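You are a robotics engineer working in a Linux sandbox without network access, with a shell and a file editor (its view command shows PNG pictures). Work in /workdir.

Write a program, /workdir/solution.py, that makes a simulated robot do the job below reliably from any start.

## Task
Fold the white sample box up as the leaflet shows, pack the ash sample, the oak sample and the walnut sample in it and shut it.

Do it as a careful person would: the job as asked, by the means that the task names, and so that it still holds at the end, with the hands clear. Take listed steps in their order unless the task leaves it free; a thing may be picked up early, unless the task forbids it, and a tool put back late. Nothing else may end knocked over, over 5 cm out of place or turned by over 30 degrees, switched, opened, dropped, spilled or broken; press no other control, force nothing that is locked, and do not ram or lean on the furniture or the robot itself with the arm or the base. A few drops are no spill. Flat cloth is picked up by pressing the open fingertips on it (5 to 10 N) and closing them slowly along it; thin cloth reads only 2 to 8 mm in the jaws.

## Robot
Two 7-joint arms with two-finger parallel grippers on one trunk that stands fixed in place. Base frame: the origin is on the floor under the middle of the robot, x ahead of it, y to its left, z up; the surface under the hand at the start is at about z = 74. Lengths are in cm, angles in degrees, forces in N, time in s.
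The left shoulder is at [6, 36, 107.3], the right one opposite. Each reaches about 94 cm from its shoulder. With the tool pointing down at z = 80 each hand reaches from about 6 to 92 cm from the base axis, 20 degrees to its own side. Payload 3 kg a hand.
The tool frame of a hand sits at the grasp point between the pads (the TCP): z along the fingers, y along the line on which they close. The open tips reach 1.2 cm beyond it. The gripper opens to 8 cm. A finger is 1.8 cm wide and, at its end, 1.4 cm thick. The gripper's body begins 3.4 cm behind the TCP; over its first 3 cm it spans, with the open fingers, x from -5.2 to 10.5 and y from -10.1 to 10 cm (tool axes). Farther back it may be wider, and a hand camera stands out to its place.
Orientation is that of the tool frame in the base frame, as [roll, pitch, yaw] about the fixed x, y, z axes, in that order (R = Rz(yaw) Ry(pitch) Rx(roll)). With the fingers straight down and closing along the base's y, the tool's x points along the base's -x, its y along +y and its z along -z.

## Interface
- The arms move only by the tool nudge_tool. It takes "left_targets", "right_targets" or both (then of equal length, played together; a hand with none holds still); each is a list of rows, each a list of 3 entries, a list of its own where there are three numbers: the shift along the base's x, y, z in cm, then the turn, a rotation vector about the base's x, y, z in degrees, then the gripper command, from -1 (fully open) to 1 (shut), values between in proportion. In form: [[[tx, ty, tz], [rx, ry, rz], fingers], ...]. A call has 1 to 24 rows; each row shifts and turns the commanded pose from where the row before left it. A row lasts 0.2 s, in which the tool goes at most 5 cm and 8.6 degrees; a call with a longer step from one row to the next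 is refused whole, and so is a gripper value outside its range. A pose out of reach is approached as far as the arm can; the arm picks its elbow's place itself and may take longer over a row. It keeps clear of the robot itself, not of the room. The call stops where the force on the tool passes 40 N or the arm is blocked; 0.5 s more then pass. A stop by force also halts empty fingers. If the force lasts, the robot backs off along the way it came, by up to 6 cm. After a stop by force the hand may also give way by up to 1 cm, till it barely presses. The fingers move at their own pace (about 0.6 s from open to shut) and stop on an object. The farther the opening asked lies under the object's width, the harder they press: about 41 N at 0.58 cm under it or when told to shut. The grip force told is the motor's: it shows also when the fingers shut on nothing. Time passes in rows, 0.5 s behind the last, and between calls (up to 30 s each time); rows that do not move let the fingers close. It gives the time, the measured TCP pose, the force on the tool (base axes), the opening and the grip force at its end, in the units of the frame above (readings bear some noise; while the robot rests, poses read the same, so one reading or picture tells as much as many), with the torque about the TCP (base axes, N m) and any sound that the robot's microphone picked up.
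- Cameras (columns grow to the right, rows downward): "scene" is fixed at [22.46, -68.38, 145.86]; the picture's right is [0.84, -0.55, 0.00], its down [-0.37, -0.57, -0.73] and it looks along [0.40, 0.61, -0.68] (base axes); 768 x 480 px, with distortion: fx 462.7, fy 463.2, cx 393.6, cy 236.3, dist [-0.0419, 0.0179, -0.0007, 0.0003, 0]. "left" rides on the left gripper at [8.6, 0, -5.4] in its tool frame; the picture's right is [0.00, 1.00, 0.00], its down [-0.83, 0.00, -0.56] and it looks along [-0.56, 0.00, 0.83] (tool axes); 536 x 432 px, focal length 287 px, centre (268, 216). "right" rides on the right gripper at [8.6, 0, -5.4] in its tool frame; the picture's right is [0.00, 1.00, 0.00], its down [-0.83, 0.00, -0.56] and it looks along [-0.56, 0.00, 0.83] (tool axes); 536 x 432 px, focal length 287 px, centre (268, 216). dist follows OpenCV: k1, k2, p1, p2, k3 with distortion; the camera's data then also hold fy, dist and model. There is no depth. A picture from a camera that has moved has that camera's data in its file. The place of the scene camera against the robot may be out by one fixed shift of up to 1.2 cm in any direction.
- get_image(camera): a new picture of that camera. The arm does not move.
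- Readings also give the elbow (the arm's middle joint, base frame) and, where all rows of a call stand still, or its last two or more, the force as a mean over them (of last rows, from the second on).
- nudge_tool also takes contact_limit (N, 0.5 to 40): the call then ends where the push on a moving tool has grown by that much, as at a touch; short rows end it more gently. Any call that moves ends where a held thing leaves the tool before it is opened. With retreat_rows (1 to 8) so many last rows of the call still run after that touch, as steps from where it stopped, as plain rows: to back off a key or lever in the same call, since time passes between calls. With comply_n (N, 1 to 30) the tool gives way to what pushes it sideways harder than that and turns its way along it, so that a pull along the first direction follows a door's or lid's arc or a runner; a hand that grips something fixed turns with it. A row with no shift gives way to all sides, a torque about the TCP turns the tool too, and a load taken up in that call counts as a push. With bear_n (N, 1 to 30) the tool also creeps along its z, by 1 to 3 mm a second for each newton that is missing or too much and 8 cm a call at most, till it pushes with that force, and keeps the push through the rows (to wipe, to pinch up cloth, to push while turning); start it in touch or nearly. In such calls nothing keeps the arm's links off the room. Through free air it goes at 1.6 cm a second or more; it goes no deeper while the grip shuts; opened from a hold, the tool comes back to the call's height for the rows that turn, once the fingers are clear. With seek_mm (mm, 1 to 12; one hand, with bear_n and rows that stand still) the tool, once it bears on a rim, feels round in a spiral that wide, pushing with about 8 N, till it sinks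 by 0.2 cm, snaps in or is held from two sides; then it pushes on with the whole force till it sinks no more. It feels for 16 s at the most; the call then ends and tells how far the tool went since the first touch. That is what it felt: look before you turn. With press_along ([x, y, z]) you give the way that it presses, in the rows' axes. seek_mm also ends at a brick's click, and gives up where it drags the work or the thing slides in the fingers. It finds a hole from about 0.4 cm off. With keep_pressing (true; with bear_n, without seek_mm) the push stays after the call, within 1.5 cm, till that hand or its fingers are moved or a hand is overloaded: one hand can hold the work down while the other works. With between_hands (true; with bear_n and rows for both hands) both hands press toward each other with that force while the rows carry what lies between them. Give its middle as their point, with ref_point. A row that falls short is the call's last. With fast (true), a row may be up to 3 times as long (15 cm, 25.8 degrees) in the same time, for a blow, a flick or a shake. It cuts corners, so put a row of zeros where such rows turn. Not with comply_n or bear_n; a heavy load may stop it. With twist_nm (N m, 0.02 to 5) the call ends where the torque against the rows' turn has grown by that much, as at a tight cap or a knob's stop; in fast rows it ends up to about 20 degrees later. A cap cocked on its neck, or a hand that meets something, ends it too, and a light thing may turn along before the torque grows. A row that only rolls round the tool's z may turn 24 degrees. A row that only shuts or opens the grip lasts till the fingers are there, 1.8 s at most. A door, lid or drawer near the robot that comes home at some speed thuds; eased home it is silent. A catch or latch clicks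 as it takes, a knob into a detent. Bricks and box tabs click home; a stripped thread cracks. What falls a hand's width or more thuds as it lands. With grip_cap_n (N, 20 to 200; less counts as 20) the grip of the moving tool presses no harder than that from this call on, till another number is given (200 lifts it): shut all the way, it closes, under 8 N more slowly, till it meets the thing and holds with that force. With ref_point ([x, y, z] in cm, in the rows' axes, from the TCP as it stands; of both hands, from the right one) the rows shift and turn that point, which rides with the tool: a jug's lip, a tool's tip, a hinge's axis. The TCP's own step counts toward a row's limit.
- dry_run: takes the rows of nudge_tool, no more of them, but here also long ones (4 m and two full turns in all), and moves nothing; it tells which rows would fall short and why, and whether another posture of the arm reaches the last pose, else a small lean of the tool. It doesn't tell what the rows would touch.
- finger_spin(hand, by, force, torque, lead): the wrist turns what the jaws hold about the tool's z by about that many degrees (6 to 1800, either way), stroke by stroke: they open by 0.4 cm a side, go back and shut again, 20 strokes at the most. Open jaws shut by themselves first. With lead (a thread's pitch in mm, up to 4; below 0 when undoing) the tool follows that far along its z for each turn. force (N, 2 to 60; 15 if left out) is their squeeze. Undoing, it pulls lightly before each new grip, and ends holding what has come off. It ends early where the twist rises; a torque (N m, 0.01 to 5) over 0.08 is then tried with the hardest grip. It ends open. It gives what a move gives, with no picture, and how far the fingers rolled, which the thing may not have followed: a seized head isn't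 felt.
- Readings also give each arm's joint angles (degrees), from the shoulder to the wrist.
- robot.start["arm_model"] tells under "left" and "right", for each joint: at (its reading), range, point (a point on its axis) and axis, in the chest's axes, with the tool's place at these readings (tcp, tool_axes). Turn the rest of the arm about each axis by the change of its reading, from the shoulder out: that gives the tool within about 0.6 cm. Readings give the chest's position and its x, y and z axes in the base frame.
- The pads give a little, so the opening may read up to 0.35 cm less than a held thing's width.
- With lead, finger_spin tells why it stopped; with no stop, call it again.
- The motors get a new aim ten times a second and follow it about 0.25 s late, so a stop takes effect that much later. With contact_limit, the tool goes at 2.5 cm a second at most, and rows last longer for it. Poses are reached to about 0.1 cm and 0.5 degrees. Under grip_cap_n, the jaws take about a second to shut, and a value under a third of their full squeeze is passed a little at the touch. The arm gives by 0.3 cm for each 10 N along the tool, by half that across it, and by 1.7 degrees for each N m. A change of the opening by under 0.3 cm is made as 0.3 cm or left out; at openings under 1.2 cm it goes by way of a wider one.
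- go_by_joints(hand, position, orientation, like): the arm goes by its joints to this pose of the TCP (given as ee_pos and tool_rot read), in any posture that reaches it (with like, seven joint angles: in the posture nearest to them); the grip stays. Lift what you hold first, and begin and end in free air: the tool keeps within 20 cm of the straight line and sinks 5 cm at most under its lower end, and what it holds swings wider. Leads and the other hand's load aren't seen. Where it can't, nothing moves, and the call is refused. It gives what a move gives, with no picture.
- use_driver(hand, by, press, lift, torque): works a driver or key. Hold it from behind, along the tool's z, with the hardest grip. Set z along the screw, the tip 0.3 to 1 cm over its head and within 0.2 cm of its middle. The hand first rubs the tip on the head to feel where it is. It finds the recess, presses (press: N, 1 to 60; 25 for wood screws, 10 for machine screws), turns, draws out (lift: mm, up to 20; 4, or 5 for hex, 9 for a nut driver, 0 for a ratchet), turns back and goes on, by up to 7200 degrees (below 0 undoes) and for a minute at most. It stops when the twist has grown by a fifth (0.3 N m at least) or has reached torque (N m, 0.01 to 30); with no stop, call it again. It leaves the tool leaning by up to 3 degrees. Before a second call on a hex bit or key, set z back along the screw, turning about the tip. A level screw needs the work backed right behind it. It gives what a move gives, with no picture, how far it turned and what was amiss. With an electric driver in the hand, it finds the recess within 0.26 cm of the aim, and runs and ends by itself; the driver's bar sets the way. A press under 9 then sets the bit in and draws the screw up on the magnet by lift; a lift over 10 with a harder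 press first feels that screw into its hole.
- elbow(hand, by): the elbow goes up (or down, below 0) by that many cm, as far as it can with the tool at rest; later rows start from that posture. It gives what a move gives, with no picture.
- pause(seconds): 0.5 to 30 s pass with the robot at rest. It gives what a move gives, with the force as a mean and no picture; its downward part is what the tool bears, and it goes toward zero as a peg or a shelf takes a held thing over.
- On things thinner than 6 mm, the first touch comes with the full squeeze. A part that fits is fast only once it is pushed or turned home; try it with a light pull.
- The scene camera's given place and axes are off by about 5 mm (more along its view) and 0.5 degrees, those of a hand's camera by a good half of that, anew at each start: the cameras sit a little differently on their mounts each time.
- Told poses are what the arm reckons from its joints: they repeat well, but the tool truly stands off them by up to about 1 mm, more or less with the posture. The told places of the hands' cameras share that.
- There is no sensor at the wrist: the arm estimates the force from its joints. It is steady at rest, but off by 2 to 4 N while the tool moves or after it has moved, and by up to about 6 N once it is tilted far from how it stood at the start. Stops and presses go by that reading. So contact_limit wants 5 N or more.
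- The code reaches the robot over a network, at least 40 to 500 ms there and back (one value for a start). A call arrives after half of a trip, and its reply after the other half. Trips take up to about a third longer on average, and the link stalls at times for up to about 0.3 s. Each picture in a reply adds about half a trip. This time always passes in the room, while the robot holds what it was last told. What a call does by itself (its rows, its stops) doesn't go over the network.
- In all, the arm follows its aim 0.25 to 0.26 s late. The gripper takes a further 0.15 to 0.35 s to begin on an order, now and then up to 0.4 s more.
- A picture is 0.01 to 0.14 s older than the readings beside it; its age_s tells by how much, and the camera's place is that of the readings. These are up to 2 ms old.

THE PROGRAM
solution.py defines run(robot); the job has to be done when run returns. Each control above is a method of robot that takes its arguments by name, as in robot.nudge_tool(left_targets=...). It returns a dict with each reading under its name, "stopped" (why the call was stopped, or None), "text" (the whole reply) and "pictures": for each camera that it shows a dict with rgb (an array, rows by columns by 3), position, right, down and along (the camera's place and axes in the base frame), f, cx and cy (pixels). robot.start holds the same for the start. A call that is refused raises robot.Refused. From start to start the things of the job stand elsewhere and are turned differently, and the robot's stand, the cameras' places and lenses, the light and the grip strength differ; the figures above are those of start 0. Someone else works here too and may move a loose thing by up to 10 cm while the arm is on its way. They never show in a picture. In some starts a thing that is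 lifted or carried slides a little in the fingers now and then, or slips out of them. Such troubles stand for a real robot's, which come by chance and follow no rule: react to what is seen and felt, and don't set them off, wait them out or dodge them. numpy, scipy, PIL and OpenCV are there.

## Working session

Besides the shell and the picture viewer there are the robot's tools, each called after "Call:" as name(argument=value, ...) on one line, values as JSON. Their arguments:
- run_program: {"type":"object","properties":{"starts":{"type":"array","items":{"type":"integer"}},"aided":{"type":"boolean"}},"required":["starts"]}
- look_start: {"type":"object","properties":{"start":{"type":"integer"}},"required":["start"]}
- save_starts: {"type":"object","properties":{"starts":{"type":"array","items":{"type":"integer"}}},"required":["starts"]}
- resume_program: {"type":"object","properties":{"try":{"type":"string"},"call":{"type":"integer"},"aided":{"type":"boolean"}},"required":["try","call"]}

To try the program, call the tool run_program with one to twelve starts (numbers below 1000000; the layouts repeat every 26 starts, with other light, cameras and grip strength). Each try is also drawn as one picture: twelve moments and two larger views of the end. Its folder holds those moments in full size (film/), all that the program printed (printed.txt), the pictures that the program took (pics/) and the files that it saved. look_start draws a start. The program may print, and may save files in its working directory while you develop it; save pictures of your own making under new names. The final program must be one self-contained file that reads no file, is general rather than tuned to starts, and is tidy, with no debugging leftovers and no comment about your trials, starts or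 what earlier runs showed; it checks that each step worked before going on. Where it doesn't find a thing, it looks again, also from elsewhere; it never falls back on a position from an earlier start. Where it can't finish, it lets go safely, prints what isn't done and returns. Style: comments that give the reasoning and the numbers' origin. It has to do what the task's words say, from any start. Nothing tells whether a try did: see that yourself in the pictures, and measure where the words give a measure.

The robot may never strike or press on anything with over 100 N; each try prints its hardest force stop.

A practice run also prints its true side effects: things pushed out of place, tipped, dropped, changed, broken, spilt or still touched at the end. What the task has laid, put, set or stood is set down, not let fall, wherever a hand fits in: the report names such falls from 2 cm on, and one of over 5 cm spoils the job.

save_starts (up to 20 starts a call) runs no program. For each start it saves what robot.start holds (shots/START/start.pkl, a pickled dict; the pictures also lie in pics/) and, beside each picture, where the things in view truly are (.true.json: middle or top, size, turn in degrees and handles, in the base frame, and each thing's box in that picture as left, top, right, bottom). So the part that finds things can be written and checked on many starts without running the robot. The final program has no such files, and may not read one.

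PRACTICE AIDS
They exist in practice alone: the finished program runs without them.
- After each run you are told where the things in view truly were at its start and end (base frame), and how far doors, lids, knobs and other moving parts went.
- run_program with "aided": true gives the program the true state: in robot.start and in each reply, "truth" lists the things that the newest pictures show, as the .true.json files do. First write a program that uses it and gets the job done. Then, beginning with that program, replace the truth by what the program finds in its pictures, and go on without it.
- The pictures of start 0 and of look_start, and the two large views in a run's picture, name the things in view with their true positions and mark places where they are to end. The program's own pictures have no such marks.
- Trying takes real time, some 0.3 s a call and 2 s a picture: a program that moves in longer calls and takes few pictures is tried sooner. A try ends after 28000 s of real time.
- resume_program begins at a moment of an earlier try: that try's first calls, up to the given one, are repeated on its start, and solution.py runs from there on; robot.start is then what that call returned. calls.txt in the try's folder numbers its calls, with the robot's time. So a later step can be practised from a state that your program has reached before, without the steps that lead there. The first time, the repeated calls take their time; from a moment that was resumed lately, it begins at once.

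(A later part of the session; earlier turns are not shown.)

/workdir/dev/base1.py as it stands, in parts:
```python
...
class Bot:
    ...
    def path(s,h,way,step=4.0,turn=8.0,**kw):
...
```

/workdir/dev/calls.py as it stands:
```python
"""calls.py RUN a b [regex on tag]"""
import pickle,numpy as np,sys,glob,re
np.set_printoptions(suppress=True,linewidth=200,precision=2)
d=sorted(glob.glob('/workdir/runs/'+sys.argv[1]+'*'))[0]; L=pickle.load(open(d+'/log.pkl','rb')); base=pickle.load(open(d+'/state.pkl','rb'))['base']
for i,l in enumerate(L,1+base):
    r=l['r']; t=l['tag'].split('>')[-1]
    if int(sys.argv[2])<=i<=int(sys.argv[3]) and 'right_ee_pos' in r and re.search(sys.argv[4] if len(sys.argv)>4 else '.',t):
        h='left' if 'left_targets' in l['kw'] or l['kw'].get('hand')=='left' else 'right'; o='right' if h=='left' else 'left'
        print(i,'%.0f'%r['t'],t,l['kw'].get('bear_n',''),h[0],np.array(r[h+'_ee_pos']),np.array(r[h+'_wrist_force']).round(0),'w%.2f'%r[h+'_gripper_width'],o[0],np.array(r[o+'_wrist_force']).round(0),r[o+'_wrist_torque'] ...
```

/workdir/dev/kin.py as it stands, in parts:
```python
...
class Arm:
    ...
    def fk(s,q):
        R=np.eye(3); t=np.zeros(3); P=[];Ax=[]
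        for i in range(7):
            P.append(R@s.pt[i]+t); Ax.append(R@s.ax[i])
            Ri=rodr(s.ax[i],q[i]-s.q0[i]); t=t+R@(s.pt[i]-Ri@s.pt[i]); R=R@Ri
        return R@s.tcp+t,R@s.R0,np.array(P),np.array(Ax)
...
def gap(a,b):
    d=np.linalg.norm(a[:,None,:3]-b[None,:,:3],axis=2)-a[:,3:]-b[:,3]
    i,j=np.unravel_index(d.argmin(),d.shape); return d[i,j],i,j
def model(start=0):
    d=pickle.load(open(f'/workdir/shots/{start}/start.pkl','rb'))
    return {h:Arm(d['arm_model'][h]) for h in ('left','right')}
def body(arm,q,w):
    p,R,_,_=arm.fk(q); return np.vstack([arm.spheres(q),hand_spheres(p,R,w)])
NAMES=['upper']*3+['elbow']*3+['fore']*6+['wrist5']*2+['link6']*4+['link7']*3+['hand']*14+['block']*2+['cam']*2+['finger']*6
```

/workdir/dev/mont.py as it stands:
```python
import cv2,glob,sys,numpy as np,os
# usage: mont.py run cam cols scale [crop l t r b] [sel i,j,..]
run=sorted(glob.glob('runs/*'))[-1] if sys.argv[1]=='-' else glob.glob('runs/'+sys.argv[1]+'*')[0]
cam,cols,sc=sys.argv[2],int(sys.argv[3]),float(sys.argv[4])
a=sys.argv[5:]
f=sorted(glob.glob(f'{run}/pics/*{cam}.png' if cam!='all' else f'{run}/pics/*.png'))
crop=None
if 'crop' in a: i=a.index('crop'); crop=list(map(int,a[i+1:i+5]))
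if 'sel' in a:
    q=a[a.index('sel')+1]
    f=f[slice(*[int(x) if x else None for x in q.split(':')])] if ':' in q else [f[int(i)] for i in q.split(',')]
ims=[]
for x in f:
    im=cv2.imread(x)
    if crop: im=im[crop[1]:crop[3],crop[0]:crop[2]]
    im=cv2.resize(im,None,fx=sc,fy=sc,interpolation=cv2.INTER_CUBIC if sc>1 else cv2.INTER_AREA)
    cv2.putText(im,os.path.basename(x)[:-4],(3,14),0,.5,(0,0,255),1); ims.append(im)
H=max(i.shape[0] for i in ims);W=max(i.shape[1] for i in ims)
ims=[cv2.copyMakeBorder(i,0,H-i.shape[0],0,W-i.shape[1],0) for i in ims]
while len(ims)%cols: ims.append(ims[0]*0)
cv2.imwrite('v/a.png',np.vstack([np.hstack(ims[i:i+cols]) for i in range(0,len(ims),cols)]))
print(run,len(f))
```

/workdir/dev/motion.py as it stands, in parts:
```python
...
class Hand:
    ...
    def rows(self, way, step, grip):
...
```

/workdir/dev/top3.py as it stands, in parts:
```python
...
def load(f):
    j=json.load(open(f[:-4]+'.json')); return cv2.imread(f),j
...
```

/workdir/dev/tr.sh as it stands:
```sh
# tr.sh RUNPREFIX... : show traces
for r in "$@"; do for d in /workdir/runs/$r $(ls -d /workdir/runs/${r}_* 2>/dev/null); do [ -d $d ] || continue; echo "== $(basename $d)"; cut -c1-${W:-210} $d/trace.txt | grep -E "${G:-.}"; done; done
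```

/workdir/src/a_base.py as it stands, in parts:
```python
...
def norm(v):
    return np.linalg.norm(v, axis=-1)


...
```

```bash
cd /workdir && sh dev/tr.sh 049
```

```text
== 049_start18
[313 640s] ## fold_front
[327 672s]   ! fold_front>fold>roll_over:1196 heard: click, click
[338 690s] fit ok ag 0.46 [65.6 -0.5 -0.5] err [-0.1   0.03  0.12] FW=93/89(0.61) WT=56/87(0.22) IW=133/92(0.53)  cpu 0.8
[338 690s] ## fold_lid_rims
[345 700s] fit ok ag 0.83 [65.6 -0.5 -0.6] err [-0.05 -0.03 -0.07]  cpu 0.5
[356 720s] fit ok ag 0.72 [65.8 -0.6 -0.6] err [-0.11 -0.05 -0.08] FWG=4/0(1.00)  cpu 0.5
[388 792s] fit ok ag 0.65 [66.1 -0.9 -1.9] err [-0.09 -0.11 -0.08] FWG=91/90(0.51)  cpu 0.5
[399 810s] fit ok ag 0.63 [66.1 -1.  -1.7] err [-0.2  -0.08 -0.08] NWG=-3/0(1.00)  cpu 0.5
[415 854s] fit ok ag 0.57 [66.5 -1.  -1.4] err [-0.03 -0.13 -0.23] NWG=89/90(0.44)  cpu 0.6
[441 915s] fit ok ag 0.49 [66.4 -1.  -1.3] err [-0.12 -0.06  0.2 ] FL=59/58(0.55)  cpu 0.5
[441 915s] ## raise_back
[452 932s] fit FAIL ag 0.44 [66.4 -1.  -1.3] err [-0.02 -0.16  0.03] BW=-0/-0(1.00) LID=0/0(0.43)  cpu 2.8
[458 959s]   ! raise_back>fold>act:1256 right hand out of reach, approached as far as the arm can: row 8 (row 8: the arm would meet the other arm; short by 0.8 cm and 1.0 degrees)
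[460 961s]   ! raise_back>fold>act:1260 right hand out of reach, approached as far as the arm can: row 1 (row 1: the arm would meet the other arm; short by 3.4 cm and 0.0 degrees)
[467 970s] fit ok ag 0.44 [66.5 -0.9 -1.2] err [ 0.07 -0.08  0.05] BW=15/17(1.00) LID=1/-3(0.41) TILT 1 cpu 0.7
[472 988s]   ! raise_back>fold>act:1256 right hand out of reach, approached as far as the arm can: row 21 (row 21: the arm would meet the other arm; short by 0.6 cm and 1.0 degrees)
[474 991s]   ! raise_back>fold>act:1260 right hand out of reach, approached as far as the arm can: row 1 (row 1: the arm would meet the other arm; short by 3.5 cm and 0.0 degrees)
[481 999s] fit ok ag 0.51 [66.5 -1.  -1.4] err [ 0.12 -0.22 -0.16] BW=18/19(1.00) LID=1/-2(0.49) TILT 1 cpu 0.7
[486 1018s]   ! raise_back>fold>act:1256 right hand out of reach, approached as far as the arm can: row 21 (row 21: the arm would meet the other arm; short by 0.6 cm and 1.0 degrees)
[488 1020s]   ! raise_back>fold>act:1260 right hand out of reach, approached as far as the arm can: row 1 (row 1: the arm would meet the other arm; short by 3.4 cm and 0.0 degrees)
[495 1028s] fit ok ag 0.33 [66.6 -1.3 -2.2] err [ 0.23 -0.46 -1.09] BW=31/21(0.46) LID=5/-2(0.45)  cpu 0.7
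[500 1046s]   ! raise_back>fold>act:1256 right hand out of reach, approached as far as the arm can: row 21 (row 21: the arm would meet the other arm; short by 0.6 cm and 1.0 degrees)
[502 1049s]   ! raise_back>fold>act:1260 right hand out of reach, approached as far as the arm can: row 1 (row 1: the arm would meet the other arm; short by 3.5 cm and 0.0 degrees)
[509 1057s] fit ok ag 0.34 [66.6 -1.2 -1.9] err [ 0.16 -0.44 -0.79] BW=25/22(1.00) LID=13/-2(0.41)  cpu 0.7
[514 1074s]   ! raise_back>fold>act:1256 right hand out of reach, approached as far as the arm can: row 21 (row 21: the arm would meet the other arm; short by 0.6 cm and 1.0 degrees)
[516 1078s]   ! raise_back>fold>act:1260 right hand out of reach, approached as far as the arm can: row 1 (row 1: the arm would meet the other arm; short by 3.2 cm and 0.0 degrees)
[523 1086s] fit ok ag 0.37 [66.5 -1.2 -1.8] err [ 0.1  -0.38 -0.51] BW=15/22(0.79) LID=11/-2(0.27)  cpu 0.7
[525 1092s] ## pack
[530 1100s] samples [59.7 29.3 90.2] fit 1.00 a err [-0.2 -0.   0.2]; [67.8 29.2 90.5] fit 0.90 o err [-0.2 -0.   0.5] cpu 0.9
[533 1104s] samples [92.  29.4 60.4] fit 0.98 w err [-0.1 -0.  -0.6]; [67.8 29.2 90.3] fit 0.97 o err [-0.2 -0.   0.3] cpu 0.9
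[536 1110s] samples [59.8 29.1 90.1] fit 1.00 a err [-0.1 -0.2  0.1] cpu 0.4
[552 1138s] fit ok ag 0.41 [66.3 -1.  -1.2] err [-0.07 -0.2   0.12]  cpu 0.4
[553 1138s] samples [70.3 -2.2 88.5] fit 0.97 a err [ 0.1 -0.4  0.5] cpu 0.4
[557 1146s] samples [70.2 -2.1 88.7] fit 0.97 a err [ 0.  -0.3  0.7]; [67.8 29.2 90.5] fit 0.87 o err [-0.2  0.   0.5] cpu 0.9
[560 1150s] samples [91.9 29.3 60.2] fit 0.98 w err [-0.2 -0.1 -0.8]; [70.1 -1.9 88.6] fit 0.97 a err [-0.1 -0.1  0.6]; [67.8 29.1 90.3] fit 0.93 o err [-0.2 -0.1  0.3] cpu 0.9
[563 1156s] samples [67.9 29.  90.2] fit 1.00 o err [-0.1 -0.2  0.2] cpu 0.4
[579 1183s] fit ok ag 0.45 [66.3 -1.  -1.2] err [-0.11 -0.23  0.13]  cpu 0.5
[580 1183s] samples [62.4 -1.8 88.7] fit 1.00 o err [-0.3 -0.4 -0.3] cpu 0.6
[584 1191s] samples [62.7 -1.6 88.8] fit 1.00 o err [-0.  -0.2 -0.2]; [70.2 -2.1 88.6] fit 0.97 a err [ 0.  -0.3  0.6] cpu 1.0
[587 1196s] samples [92.  29.4 60.5] fit 0.98 w err [-0.1 -0.  -0.5]; [70.2 -1.9 88.5] fit 0.97 a err [-0.  -0.1  0.5]; [62.6 -0.9 88.7] fit 0.93 o err [-0.1  0.5 -0.3] cpu 1.1
[590 1202s] samples  cpu 0.5
[597 1209s] fit ok ag 0.43 [66.3 -1.  -1.2] err [-0.09 -0.22  0.12]  cpu 0.5
[598 1209s] samples [62.7 -1.7 88.7] fit 1.00 o err [ 0.  -0.3 -0.3]; [70.3 -2.2 88.5] fit 1.00 a err [ 0.1 -0.4  0.5] cpu 0.5
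[611 1229s] fit ok ag 0.40 [66.3 -1.  -1.2] err [-0.11 -0.23  0.08]  cpu 0.4
[612 1229s] samples [60.1 -1.7 88.9] fit 1.00 o err [-0.3 -0.4 -0.1] cpu 0.4
[616 1237s] samples [72.4 -2.2 89.5] fit 1.00 a err [ 0.2 -0.4 -0.5]; [60.4  0.  89.3] fit 0.87 o err [0.  1.3 0.3] cpu 1.3
[619 1242s] samples [72.1 -2.  90. ] fit 1.00 a err [-0.1 -0.2  0. ]; [91.9 29.4 60.3] fit 1.00 w err [-0.2 -0.  -0.7] cpu 1.4
[622 1248s] samples  cpu 0.4
[629 1256s] fit ok ag 0.41 [66.3 -1.  -1.2] err [-0.08 -0.2   0.12]  cpu 0.5
[630 1256s] samples [60.4 -1.7 89.1] fit 1.00 o err [-0.  -0.4  0.1]; [72.4 -2.2 89.7] fit 1.00 a err [ 0.2 -0.4 -0.3] cpu 0.5
[634 1264s] samples [72.3 -2.1 89.6] fit 1.00 a err [ 0.1 -0.3 -0.4]; [60.4 -0.8 89.4] fit 0.93 o err [-0.   0.5  0.4] cpu 1.2
[637 1268s] samples [72.2 -2.  90. ] fit 1.00 a err [-0.  -0.2 -0. ]; [92.  29.4 60.3] fit 0.98 w err [-0.1 -0.  -0.7] cpu 1.3
[650 1294s] fit ok ag 0.43 [66.3 -1.  -1.2] err [-0.13 -0.22  0.08]  cpu 0.5
[651 1294s] samples [60.4 -1.7 88.9] fit 1.00 o err [-0.  -0.4 -0.1]; [72.4 -2.2 89.7] fit 1.00 a err [ 0.2 -0.4 -0.3] cpu 0.6
[655 1302s] samples [72.4 -2.2 89.5] fit 1.00 a err [ 0.2 -0.4 -0.5]; [80.2 29.4 60.6] fit 1.00 w err [-0.1  0.1 -0.4]; [60.4 -0.9 89.1] fit 0.93 o err [-0.   0.4  0.1] cpu 1.1
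[658 1310s] samples  cpu 0.5
[665 1318s] fit ok ag 0.41 [66.3 -1.  -1.2] err [-0.11 -0.2   0.13]  cpu 0.5
[666 1318s] samples [60.4 -1.7 88.8] fit 1.00 o err [-0.  -0.4 -0.2]; [72.4 -2.2 89.7] fit 1.00 a err [ 0.2 -0.4 -0.3] cpu 0.5
[670 1326s] samples [80.2 29.3 60.8] fit 1.00 w err [-0.1  0.  -0.2]; [72.4 -2.2 89.8] fit 1.00 a err [ 0.2 -0.4 -0.2]; [60.4 -0.8 89.1] fit 0.93 o err [0.  0.5 0.1] cpu 1.3
[673 1334s] samples  cpu 0.4
[680 1341s] fit ok ag 0.41 [66.3 -1.  -1.2] err [-0.1  -0.21  0.09]  cpu 0.4
[681 1341s] samples [60.4 -1.7 89.3] fit 1.00 o err [-0.  -0.4  0.3]; [72.3 -2.2 89.7] fit 1.00 a err [ 0.1 -0.4 -0.3] cpu 0.6
[685 1350s] samples [72.4 -2.1 89.6] fit 1.00 a err [ 0.2 -0.3 -0.4]; [80.2 29.4 60.3] fit 1.00 w err [-0.1  0.1 -0.7]; [60.4 -0.8 89. ] fit 0.93 o err [-0.   0.5  0. ] cpu 1.2
[688 1357s] samples  cpu 0.5
[695 1364s] fit ok ag 0.42 [66.3 -1.  -1.3] err [-0.13 -0.19  0.03]  cpu 0.5
[696 1364s] samples [60.4 -1.7 89. ] fit 1.00 o err [-0.  -0.4 -0. ]; [72.4 -2.2 89.7] fit 1.00 a err [ 0.2 -0.4 -0.3] cpu 0.5
[700 1372s] samples [72.3 -2.2 89.7] fit 1.00 a err [ 0.1 -0.4 -0.3]; [80.1 29.3 60.6] fit 1.00 w err [-0.2  0.  -0.4]; [60.4  0.  89.6] fit 0.92 o err [-0.   1.3  0.6] cpu 1.0
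[703 1380s] samples [80.1 29.1 60.9] fit 0.83 w err [-0.2 -0.2 -0.1] cpu 0.5
[719 1410s] fit ok ag 0.44 [66.3 -1.1 -1.2] err [-0.09 -0.25  0.09]  cpu 0.5
[720 1410s] samples [60.1 -1.8 88.8] fit 1.00 o err [-0.3 -0.5 -0.2]; [66.1 -1.9 88.3] fit 1.00 w err [-0.2 -0.5  0.3]; [72.1 -2.2 89.5] fit 0.97 a err [-0.1 -0.4 -0.5] cpu 0.6
[720 1410s] ## shut
[740 1464s] fit ok ag 0.49 [66.6 -1.  -0.7] err [-0.01 -0.22  0.22] LID=90/33(0.20) ~BW=90/11 ~FL=90/58  cpu 0.6
[747 1471s] fit ok ag 0.41 [66.5 -0.9 -1. ] err [-0.11 -0.1  -0.04] BW=8(0.23) LID=121/33(0.30)  cpu 0.8
[767 1526s] fit ok ag 0.50 [66.7 -0.8 -0.4] err [ 0.   -0.23  0.06] LID=90(0.20) ~BW=90/10 ~FL=90/58  cpu 0.6
[771 1534s] ## end
```

View /workdir/runs/049_start18/film.png

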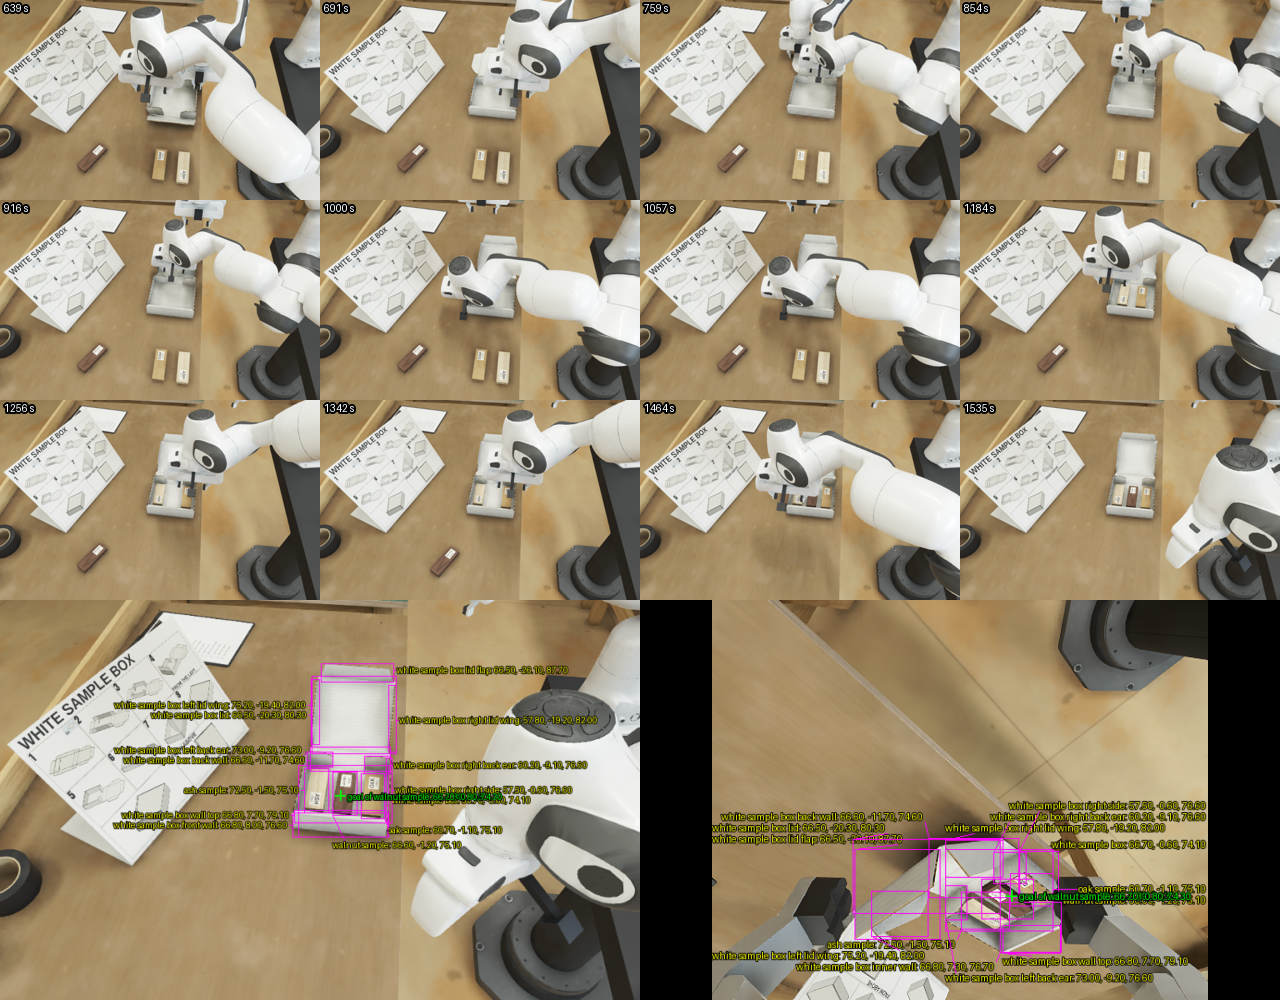

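```bash
cd /workdir && python3 dev/calls.py 049 452 462 . q; python3 dev/calls.py 049 721 734; python3 - <<'EOF'
import pickle
L=pickle.load(open('/workdir/runs/049_start18/log.pkl','rb'))
r=L[458-314]['r']; print(r['text'][:1500])
EOF
```

```text
453 939 swing:634  r [ 57.24 -30.48  86.99] [0. 1. 0.] w8.00 l [1. 0. 1.] -0.08  [-68.  44.  72. 131. -54.  47. -48.]
454 941 go:647  r [ 57.26 -26.51  84.99] [2. 0. 0.] w3.23 l [1. 0. 1.] -0.14  [-60.  45.  68. 130. -56.  45. -43.]
455 944 go:649  r [ 57.31 -26.43  77.51] [0. 1. 1.] w3.23 l [1. 0. 1.] -0.01  [-52.  52.  56. 126. -66.  40. -38.]
456 947 act:1255  r [ 57.28 -26.45  77.53] [0. 1. 1.] w0.29 l [2. 0. 1.] 0.05  [-52.  52.  56. 126. -66.  40. -38.]
457 956 act:1256  r [ 57.51 -14.77  91.  ] [-2. -3. -0.] w0.29 l [3. 3. 1.] -0.18  [-23.  38.  60. 110. -55.  80. -27.]
458 959 act:1256  r [57.69 -9.37 91.86] [-0. -2. -0.] w0.29 l [3. 4. 1.] -0.16  [ -7.  44.  55.  97. -57.  95. -24.]
459 960 act:1259  r [57.67 -9.31 91.85] [ 0. -0. -0.] w3.17 l [2. 2. 1.] 0.01  [ -8.  44.  55.  98. -57.  94. -24.]
460 961 act:1260  r [57.66 -9.28 91.99] [ 1. -0. -0.] w3.17 l [2. 3. 0.] 0.0  [ -8.  44.  55.  98. -57.  94. -24.]
461 963 rise:623  r [ 57.65  -9.22 102.2 ] [-0. -1. -0.] w3.17 l [1. 2. 1.] 0.08  [-10.  36.  60.  94. -52. 102. -30.]
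462 966 swing:634  r [ 58.92 -26.62 104.22] [0. 1. 0.] w3.17 l [1. 1. 0.] -0.08  [-75.  35.  94. 121. -38.  67. -52.]
721 1414 swing:634  l [66.54 14.77 87.03] [2. 0. 1.] w8.00 r [1. 1. 0.] 0.1 
722 1416 go:647  l [66.56 10.78 84.95] [1. 1. 0.] w6.02 r [0. 1. 0.] 0.21 
723 1419 go:649  l [66.57 10.78 78.98] [ 1.  1. -0.] w6.02 r [0. 1. 0.] 0.21 
724 1421 close_lid:1332  l [66.55  9.13 78.96] [1. 2. 0.] w6.02 r [0. 1. 0.] 0.21 
725 1424 swing:634  r [ 65.67 -38.61 100.  ] [-0.  2.  1.] w8.00 l [ 0.  0. -0.] 0.04 
726 1425 go:647  r [ 65.62 -34.5   98.01] [-0. -0.  1.] w8.00 l [0. 1. 0.] 0.05 
727 1432 go:649  r [ 65.65 -34.53  83.47] [ 1. -0.  2.] w8.00 l [1. 1. 0.] 0.2 
728 1441 close_lid:1334  r [ 66.05 -17.13  92.53] [-3. -7. 19.] w7.97 l [ 2.  6. -0.] 0.07 
729 1444 close_lid:1334  r [ 66.19 -13.51  93.47] [-1.  0.  7.] w7.97 l [ 1.  2. -0.] -0.01 STOP
730 1445 rise:623  r [ 66.19 -13.57 101.77] [1. 1. 0.] w8.00 l [1. 1. 0.] 0.05 
731 1447 swing:634  r [ 48.01 -38.01 103.98] [2. 2. 0.] w8.00 l [ 0.  0. -0.] 0.09 
732 1448 go:647  r [ 48.   -33.98 101.96] [ 1. -1.  1.] w8.00 l [ 0.  0. -0.] -0.01 
733 1457 wait:611  r [ 48.01 -33.99 101.99] [ 1. -0.  1.] w8.00 l [ 0. -0. -1.] -0.04 
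734 1459 rise:623  l [66.65  9.49 91.28] [ 0.  1. -2.] w6.02 r [ 1.  0. -0.] 0.2 
t: 959.0
left_ee_pos: [75.64, 3.21, 77.75]
left_tool_rot: [179.9, 17.8, 88.3]
left_wrist_force: [3.0, 4.5, 0.6]
left_wrist_torque: [-0.16, 0.11, -0.16]
left_gripper_width: 0.26
left_grasp_force: 38.9
left_joint angles: [0.5, 66.0, 32.3, 70.4, -17.1, 44.4, -65.9]
left_elbow: [37.69, 31.3, 113.79]
right_ee_pos: [57.69, -9.37, 91.86]
right_tool_rot: [179.7, -37.8, -91.0]
right_wrist_force: [-0.3, -2.3, -0.3]
right_wrist_torque: [-0.03, 0.38, 0.18]
right_gripper_width: 0.29
right_grasp_force: 20.7
right_joint angles: [-7.2, 44.4, 55.0, 97.3, -57.3, 95.1, -23.9]
right_elbow: [32.09, -32.5, 126.6]
right hand out of reach, approached as far as the arm can: row 8 (row 8: the arm would meet the other arm; short by 0.8 cm and 1.0 degrees)
right joints allow a turn about the tool's z of: [90.0, 0.0]
chest position: [-0.01, -0.0, 107.29]
chest axes: [[1.0, 0.0, 0.0], [0.0, 1.0, 0.0], [0.0, 0.0, 1.0]]
```

```bash
cd /workdir && cat dev/vt.py; cat dev/kin.py | sed -n 20,50p; python3 - <<'EOF'
import sys; sys.path.insert(0,'/workdir/dev')
import kin,pickle,numpy as np
M=kin.model(18); L=pickle.load(open('/workdir/runs/049_start18/log.pkl','rb'))
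for c in (457,458,460,472):
    r=L[c-314]['r']; B=[kin.body(M[h],np.radians(r[h+'_joint angles']),r[h+'_gripper_width']) for h in M]; d,u,v=kin.gap(*B); print(c,d,kin.NAMES[u],kin.NAMES[v])
EOF
ls runs/049_start18/pics | grep left.png | tr '\n' ' '
```

```text
import sys,glob,json,pickle,time
import numpy as np,cv2
np.set_printoptions(suppress=True,linewidth=200,precision=2)
exec(''.join(open('/workdir/src/'+f).read() for f in ('a_base.py','b_model.py','c_vision.py')))
def start(s):
    st=pickle.load(open(f'/workdir/shots/{s}/start.pkl','rb')); T={}
    for f in glob.glob(f'/workdir/shots/{s}/pics/*.true.json'):
        for t in json.load(open(f))['things']: T[t['name']]=t
    return {c:View(st['pictures'][c],np.zeros(6)) for c in ('left','right')},T
def draw(view,things,k=1):
    im=cv2.resize(np.ascontiguousarray(np.asarray(view.picture['rgb'])[...,::-1]),None,fx=k,fy=k,interpolation=cv2.INTER_CUBIC)
    for t in things:
        marks,shown=view.in_sight(t); e=view.evidence(t,marks[None],0.2)[0]
        for p,s,v in zip(view.project(marks[:,0])[0],shown,e):
            if s: cv2.circle(im,tuple(((p+.5)*k*16-8).astype(int).tolist()),20,(0,200,0) if v>0.4 else (0,0,255),-1,cv2.LINE_AA,4)
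    return im
def sheet(ims,cols):
    ims=list(ims)
    while len(ims)%cols: ims.append(ims[0]*0)
    cv2.imwrite('/workdir/v/a.png',np.vstack([np.hstack(ims[i:i+cols]) for i in range(0,len(ims),cols)]))
            e=np.r_[p-pe,30*Rot.from_matrix(R@Re.T).as_rotvec()]
            if np.abs(e).max()<0.01 and not (pull and k<it-8): break
            J=np.vstack([np.cross(Ax,pe-P).T,30*Ax.T])
            n=np.linalg.norm(e); ee=e*min(1,6/max(n,1e-9))
            Ji=J.T@np.linalg.inv(J@J.T+0.5*np.eye(6)); dq=Ji@ee
            if pull and k<it-8: dq+=pull*(np.eye(7)-Ji@J)@(qp-q)
            q=np.clip(q+dq,s.lim[:,0],s.lim[:,1])
        return q,np.linalg.norm(e)
    def spheres(s,q):
        p,R,P,Ax=s.fk(q); S,U,E,W,F=P[1],P[2],P[3],P[4],P[6]
        n=lambda v:v/np.linalg.norm(v)
        z5=Ax[4]*np.sign(Ax[4]@(W-E)); sg=1 if s.pt[0,1]>0 else -1; y5=sg*Ax[5]; up=-R[:,2]; x6=n((F-W)-up*((F-W)@up))
        o=[(S+(U-S)*k,6.5) for k in (0.3,0.55,0.8)]+[(E+Ax[3]*k,6.2) for k in (-5,0,5)]
        o+=[(W+z5*a+y5*b,r) for a,b,r in ((-32,0,6),(-26,0,6),(-21,2,5.8),(-16,5,4.6),(-11,7.5,3.6),(-6,8,4),(0,8,5),(0,4,5.2))]
        o+=[(W+x6*a+up*b+y5*c,r) for a,b,c,r in ((0,0,-0.5,4.7),(4.4,1.5,0,4.9),(8.8,3.7,0,4.6),(8.8,-1,0,4.7))]
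        o+=[(p+R@np.array(c),r) for c,r in (((0,0,-13),4.6),((0,4*sg,-13),3.2),((0,7.3*sg,-13),3.0))]
        return np.array([np.r_[c,r] for c,r in o])
def hand_spheres(p,R,w):
    o=[((0,y,z),r) for y in np.linspace(-7.6,7.6,7) for z,r in ((-5.7,2.4),(-7.6,3.0))]
    o+=[((-3.7,0,z),1.8) for z in (-5.4,-7)]+[((8.8,0,-5.5),2.2),((5.5,0,-6.5),1.0)]
    for sg in (-1,1): o+=[((0,sg*(w/2+0.7),0.4),0.9),((0,sg*(w/2+0.9),-1),1.05),((0,sg*(w/2+1.3),-2.5),1.35)]
    return np.array([np.r_[p+R@np.array(c),r] for c,r in o])
def gap(a,b):
    d=np.linalg.norm(a[:,None,:3]-b[None,:,:3],axis=2)-a[:,3:]-b[:,3]
    i,j=np.unravel_index(d.argmin(),d.shape); return d[i,j],i,j
def model(start=0):
    d=pickle.load(open(f'/workdir/shots/{start}/start.pkl','rb'))
    return {h:Arm(d['arm_model'][h]) for h in ('left','right')}
def body(arm,q,w):
    p,R,_,_=arm.fk(q); return np.vstack([arm.spheres(q),hand_spheres(p,R,w)])
NAMES=['upper']*3+['elbow']*3+['fore']*6+['wrist5']*2+['link6']*4+['link7']*3+['hand']*14+['block']*2+['cam']*2+['finger']*6
457 14.197557318458639 link6 link7
458 7.499918697751259 link6 link7
460 7.4984720609365745 link6 link7
472 7.387272785554629 link6 link7
386_left.png 388_left.png 584_left.png 587_left.png 590_left.png 603_left.png 605_left.png 607_left.png 611_left.png 614_left.png 617_left.png 630_left.png 632_left.png 634_left.png 638_left.png 641_left.png 644_left.png 648_left.png 650_left.png 652_left.png 662_left.png 664_left.png 666_left.png 670_left.png 673_left.png 676_left.png 680_left.png 682_left.png 684_left.png 688_left.png 691_left.png 701_left.png 703_left.png 705_left.png 709_left.png 712_left.png 716_left.png 718_left.png 720_left.png 724_left.png 727_left.png 731_left.png 733_left.png 735_left.png 739_left.png 742_left.png 746_left.png 748_left.png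 750_left.png 754_left.png 757_left.png 770_left.png 772_left.png 774_left.png 791_left.png 793_left.png 818_left.png 820_left.png 
```

```bash
cd /workdir && cat > /tmp/g.py <<'EOF'
import sys; sys.path.insert(0,'/workdir/dev')
import kin,pickle,glob,numpy as np
np.set_printoptions(suppress=True,linewidth=200,precision=1)
M=kin.model(0); rows=[]
def chain(h,q):
    p,R,P,Ax=M[h].fk(np.radians(q)); up=-R[:,2]; W=P[4]; F=p+up*20.7
    return dict(fore=np.linspace(P[3],W,25),wr=np.linspace(W,F,6),fl=np.linspace(F,p+up*10,8),hand=np.linspace(p+up*10,p,8))
for d in sorted(glob.glob('runs/*')):
    try: L=pickle.load(open(d+'/log.pkl','rb'))
    except Exception: continue
    for i,l in enumerate(L):
        r=l['r']
        if 'left_joint angles' not in r or l['call']!='nudge_tool': continue
        if np.linalg.norm(np.subtract(r['left_ee_pos'],r['right_ee_pos']))>40: continue
        B=[kin.body(M[h],np.radians(r[h+'_joint angles']),r[h+'_gripper_width']) for h in ('left','right')]
        g,u,v=kin.gap(B[0][:21],B[1][:21]); A,C=chain('left',r['left_joint angles']),chain('right',r['right_joint angles'])
        D={a+'/'+b:np.linalg.norm(A[a][:,None]-C[b],axis=2).min() for a in A for b in C}
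        k=min((k for k in D if 'hand' not in k),key=D.get); kh=min((k for k in D if 'hand' in k),key=D.get)
        rows.append((round(g,1),kin.NAMES[u],kin.NAMES[v],k,round(D[k],1),kh,round(D[kh],1),'meet the other' in r['text'],d[5:],i,l.get('tag','')[-25:]))
print('complaints'); [print(r) for r in rows if r[7]]
print('closest'); seen=set()
for r in sorted(rows,key=lambda r:r[4]):
    if not r[7] and (r[8],r[3]) not in seen and len(seen)<16: seen.add((r[8],r[3])); print(r)
EOF
python3 /tmp/g.py; python3 dev/mont.py 049 left 3 0.9 sel 13,14,19,23,32,36
```

```text
complaints
(np.float64(6.6), 'link7', 'link7', 'fl/fl', np.float64(14.6), 'hand/hand', np.float64(10.7), True, '034_start10', 16, '')
(np.float64(6.6), 'link7', 'link7', 'fl/fl', np.float64(14.7), 'hand/hand', np.float64(10.7), True, '034_start10', 20, '')
(np.float64(7.5), 'link6', 'link7', 'fore/wr', np.float64(16.4), 'fore/hand', np.float64(19.5), True, '049_start18', 144, 'raise_back>fold>act:1256')
(np.float64(7.5), 'link6', 'link7', 'fore/wr', np.float64(16.5), 'fore/hand', np.float64(19.4), True, '049_start18', 146, 'raise_back>fold>act:1260')
(np.float64(7.4), 'link6', 'link7', 'fore/wr', np.float64(16.3), 'fore/hand', np.float64(19.4), True, '049_start18', 158, 'raise_back>fold>act:1256')
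(np.float64(7.4), 'link6', 'link7', 'fore/wr', np.float64(16.3), 'fore/hand', np.float64(19.4), True, '049_start18', 160, 'raise_back>fold>act:1260')
(np.float64(7.6), 'link6', 'link7', 'fore/wr', np.float64(16.3), 'fore/hand', np.float64(19.5), True, '049_start18', 172, 'raise_back>fold>act:1256')
(np.float64(7.6), 'link6', 'link7', 'fore/wr', np.float64(16.5), 'fore/hand', np.float64(19.5), True, '049_start18', 174, 'raise_back>fold>act:1260')
(np.float64(7.5), 'link6', 'link7', 'fore/wr', np.float64(16.1), 'fore/hand', np.float64(19.4), True, '049_start18', 186, 'raise_back>fold>act:1256')
(np.float64(7.4), 'link6', 'link7', 'fore/wr', np.float64(16.1), 'fore/hand', np.float64(19.3), True, '049_start18', 188, 'raise_back>fold>act:1260')
(np.float64(7.6), 'link6', 'link7', 'fore/wr', np.float64(16.3), 'fore/hand', np.float64(19.5), True, '049_start18', 200, 'raise_back>fold>act:1256')
(np.float64(7.4), 'link6', 'link7', 'fore/wr', np.float64(16.2), 'fore/hand', np.float64(19.2), True, '049_start18', 202, 'raise_back>fold>act:1260')
closest
(np.float64(-0.5), 'link6', 'wrist5', 'wr/fore', np.float64(9.7), 'hand/hand', np.float64(12.4), False, '035_start10', 26, '')
(np.float64(-1.6), 'link6', 'wrist5', 'fl/fore', np.float64(9.7), 'hand/fore', np.float64(13.5), False, '035_start10', 44, '')
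(np.float64(5.9), 'link7', 'link7', 'fl/fl', np.float64(13.8), 'hand/hand', np.float64(9.8), False, '049_start18', 66, 'id_rims>fold>act>fold:752')
(np.float64(3.9), 'link7', 'link7', 'fl/fl', np.float64(14.0), 'hand/hand', np.float64(12.3), False, '011_start10', 13, '')
(np.float64(6.2), 'link7', 'link7', 'fl/fl', np.float64(14.2), 'hand/hand', np.float64(10.2), False, '033_start10', 32, '')
(np.float64(6.6), 'link7', 'link7', 'fl/fl', np.float64(14.6), 'hand/hand', np.float64(10.7), False, '034_start10', 2, '')
(np.float64(6.8), 'link7', 'link7', 'fl/fl', np.float64(14.8), 'hand/hand', np.float64(10.8), False, '035_start10', 2, '')
(np.float64(7.6), 'link7', 'link7', 'fl/fl', np.float64(15.1), 'hand/hand', np.float64(9.7), False, '012_start10', 33, '')
(np.float64(5.4), 'link6', 'link6', 'wr/fore', np.float64(15.1), 'hand/hand', np.float64(13.8), False, '033_start10', 49, '')
(np.float64(7.2), 'link7', 'link7', 'fl/fl', np.float64(15.4), 'hand/hand', np.float64(11.9), False, '036_start10', 19, '')
(np.float64(6.2), 'link6', 'link6', 'wr/fore', np.float64(15.5), 'hand/fore', np.float64(17.7), False, '034_start10', 32, '')
(np.float64(8.4), 'link7', 'link7', 'fl/fl', np.float64(15.6), 'hand/hand', np.float64(9.4), False, '038_start10', 85, '')
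(np.float64(8.4), 'link7', 'link7', 'fl/fl', np.float64(15.9), 'hand/hand', np.float64(10.9), False, '014_start10', 18, '')
(np.float64(5.5), 'link7', 'link7', 'fl/fl', np.float64(16.0), 'hand/hand', np.float64(14.1), False, '013_start10', 30, '')
(np.float64(8.2), 'link7', 'link7', 'fl/fl', np.float64(16.0), 'hand/hand', np.float64(11.4), False, '031_start10', 13, '')
(np.float64(6.3), 'link6', 'link6', 'fl/fore', np.float64(16.0), 'hand/fore', np.float64(17.8), False, '034_start10', 34, '')
runs/049_start18 6
```

View /workdir/v/a.png

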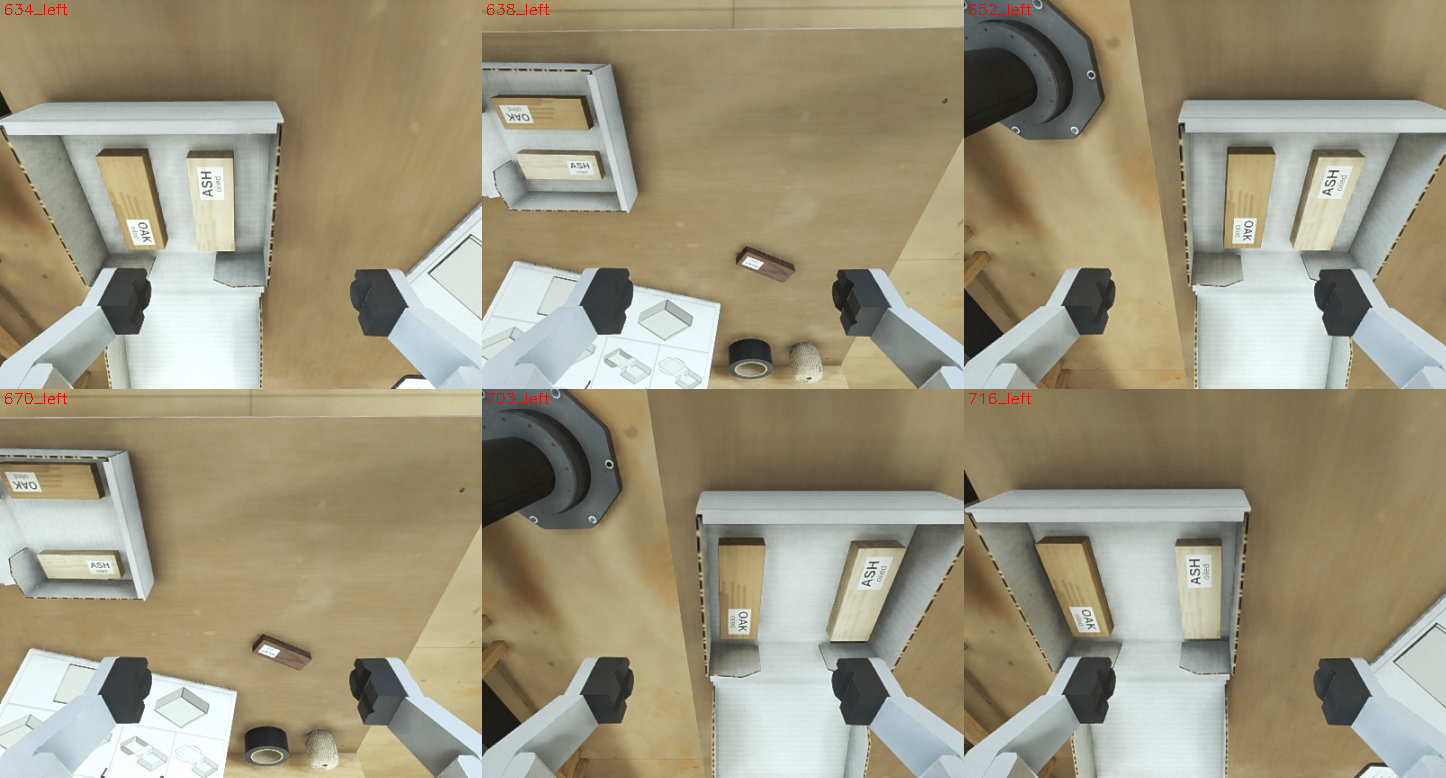

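```bash
cd /workdir
python3 dev/mont.py 049 left 3 0.9 sel 38,43,48,53,22,12
```

```text
runs/049_start18 6
```

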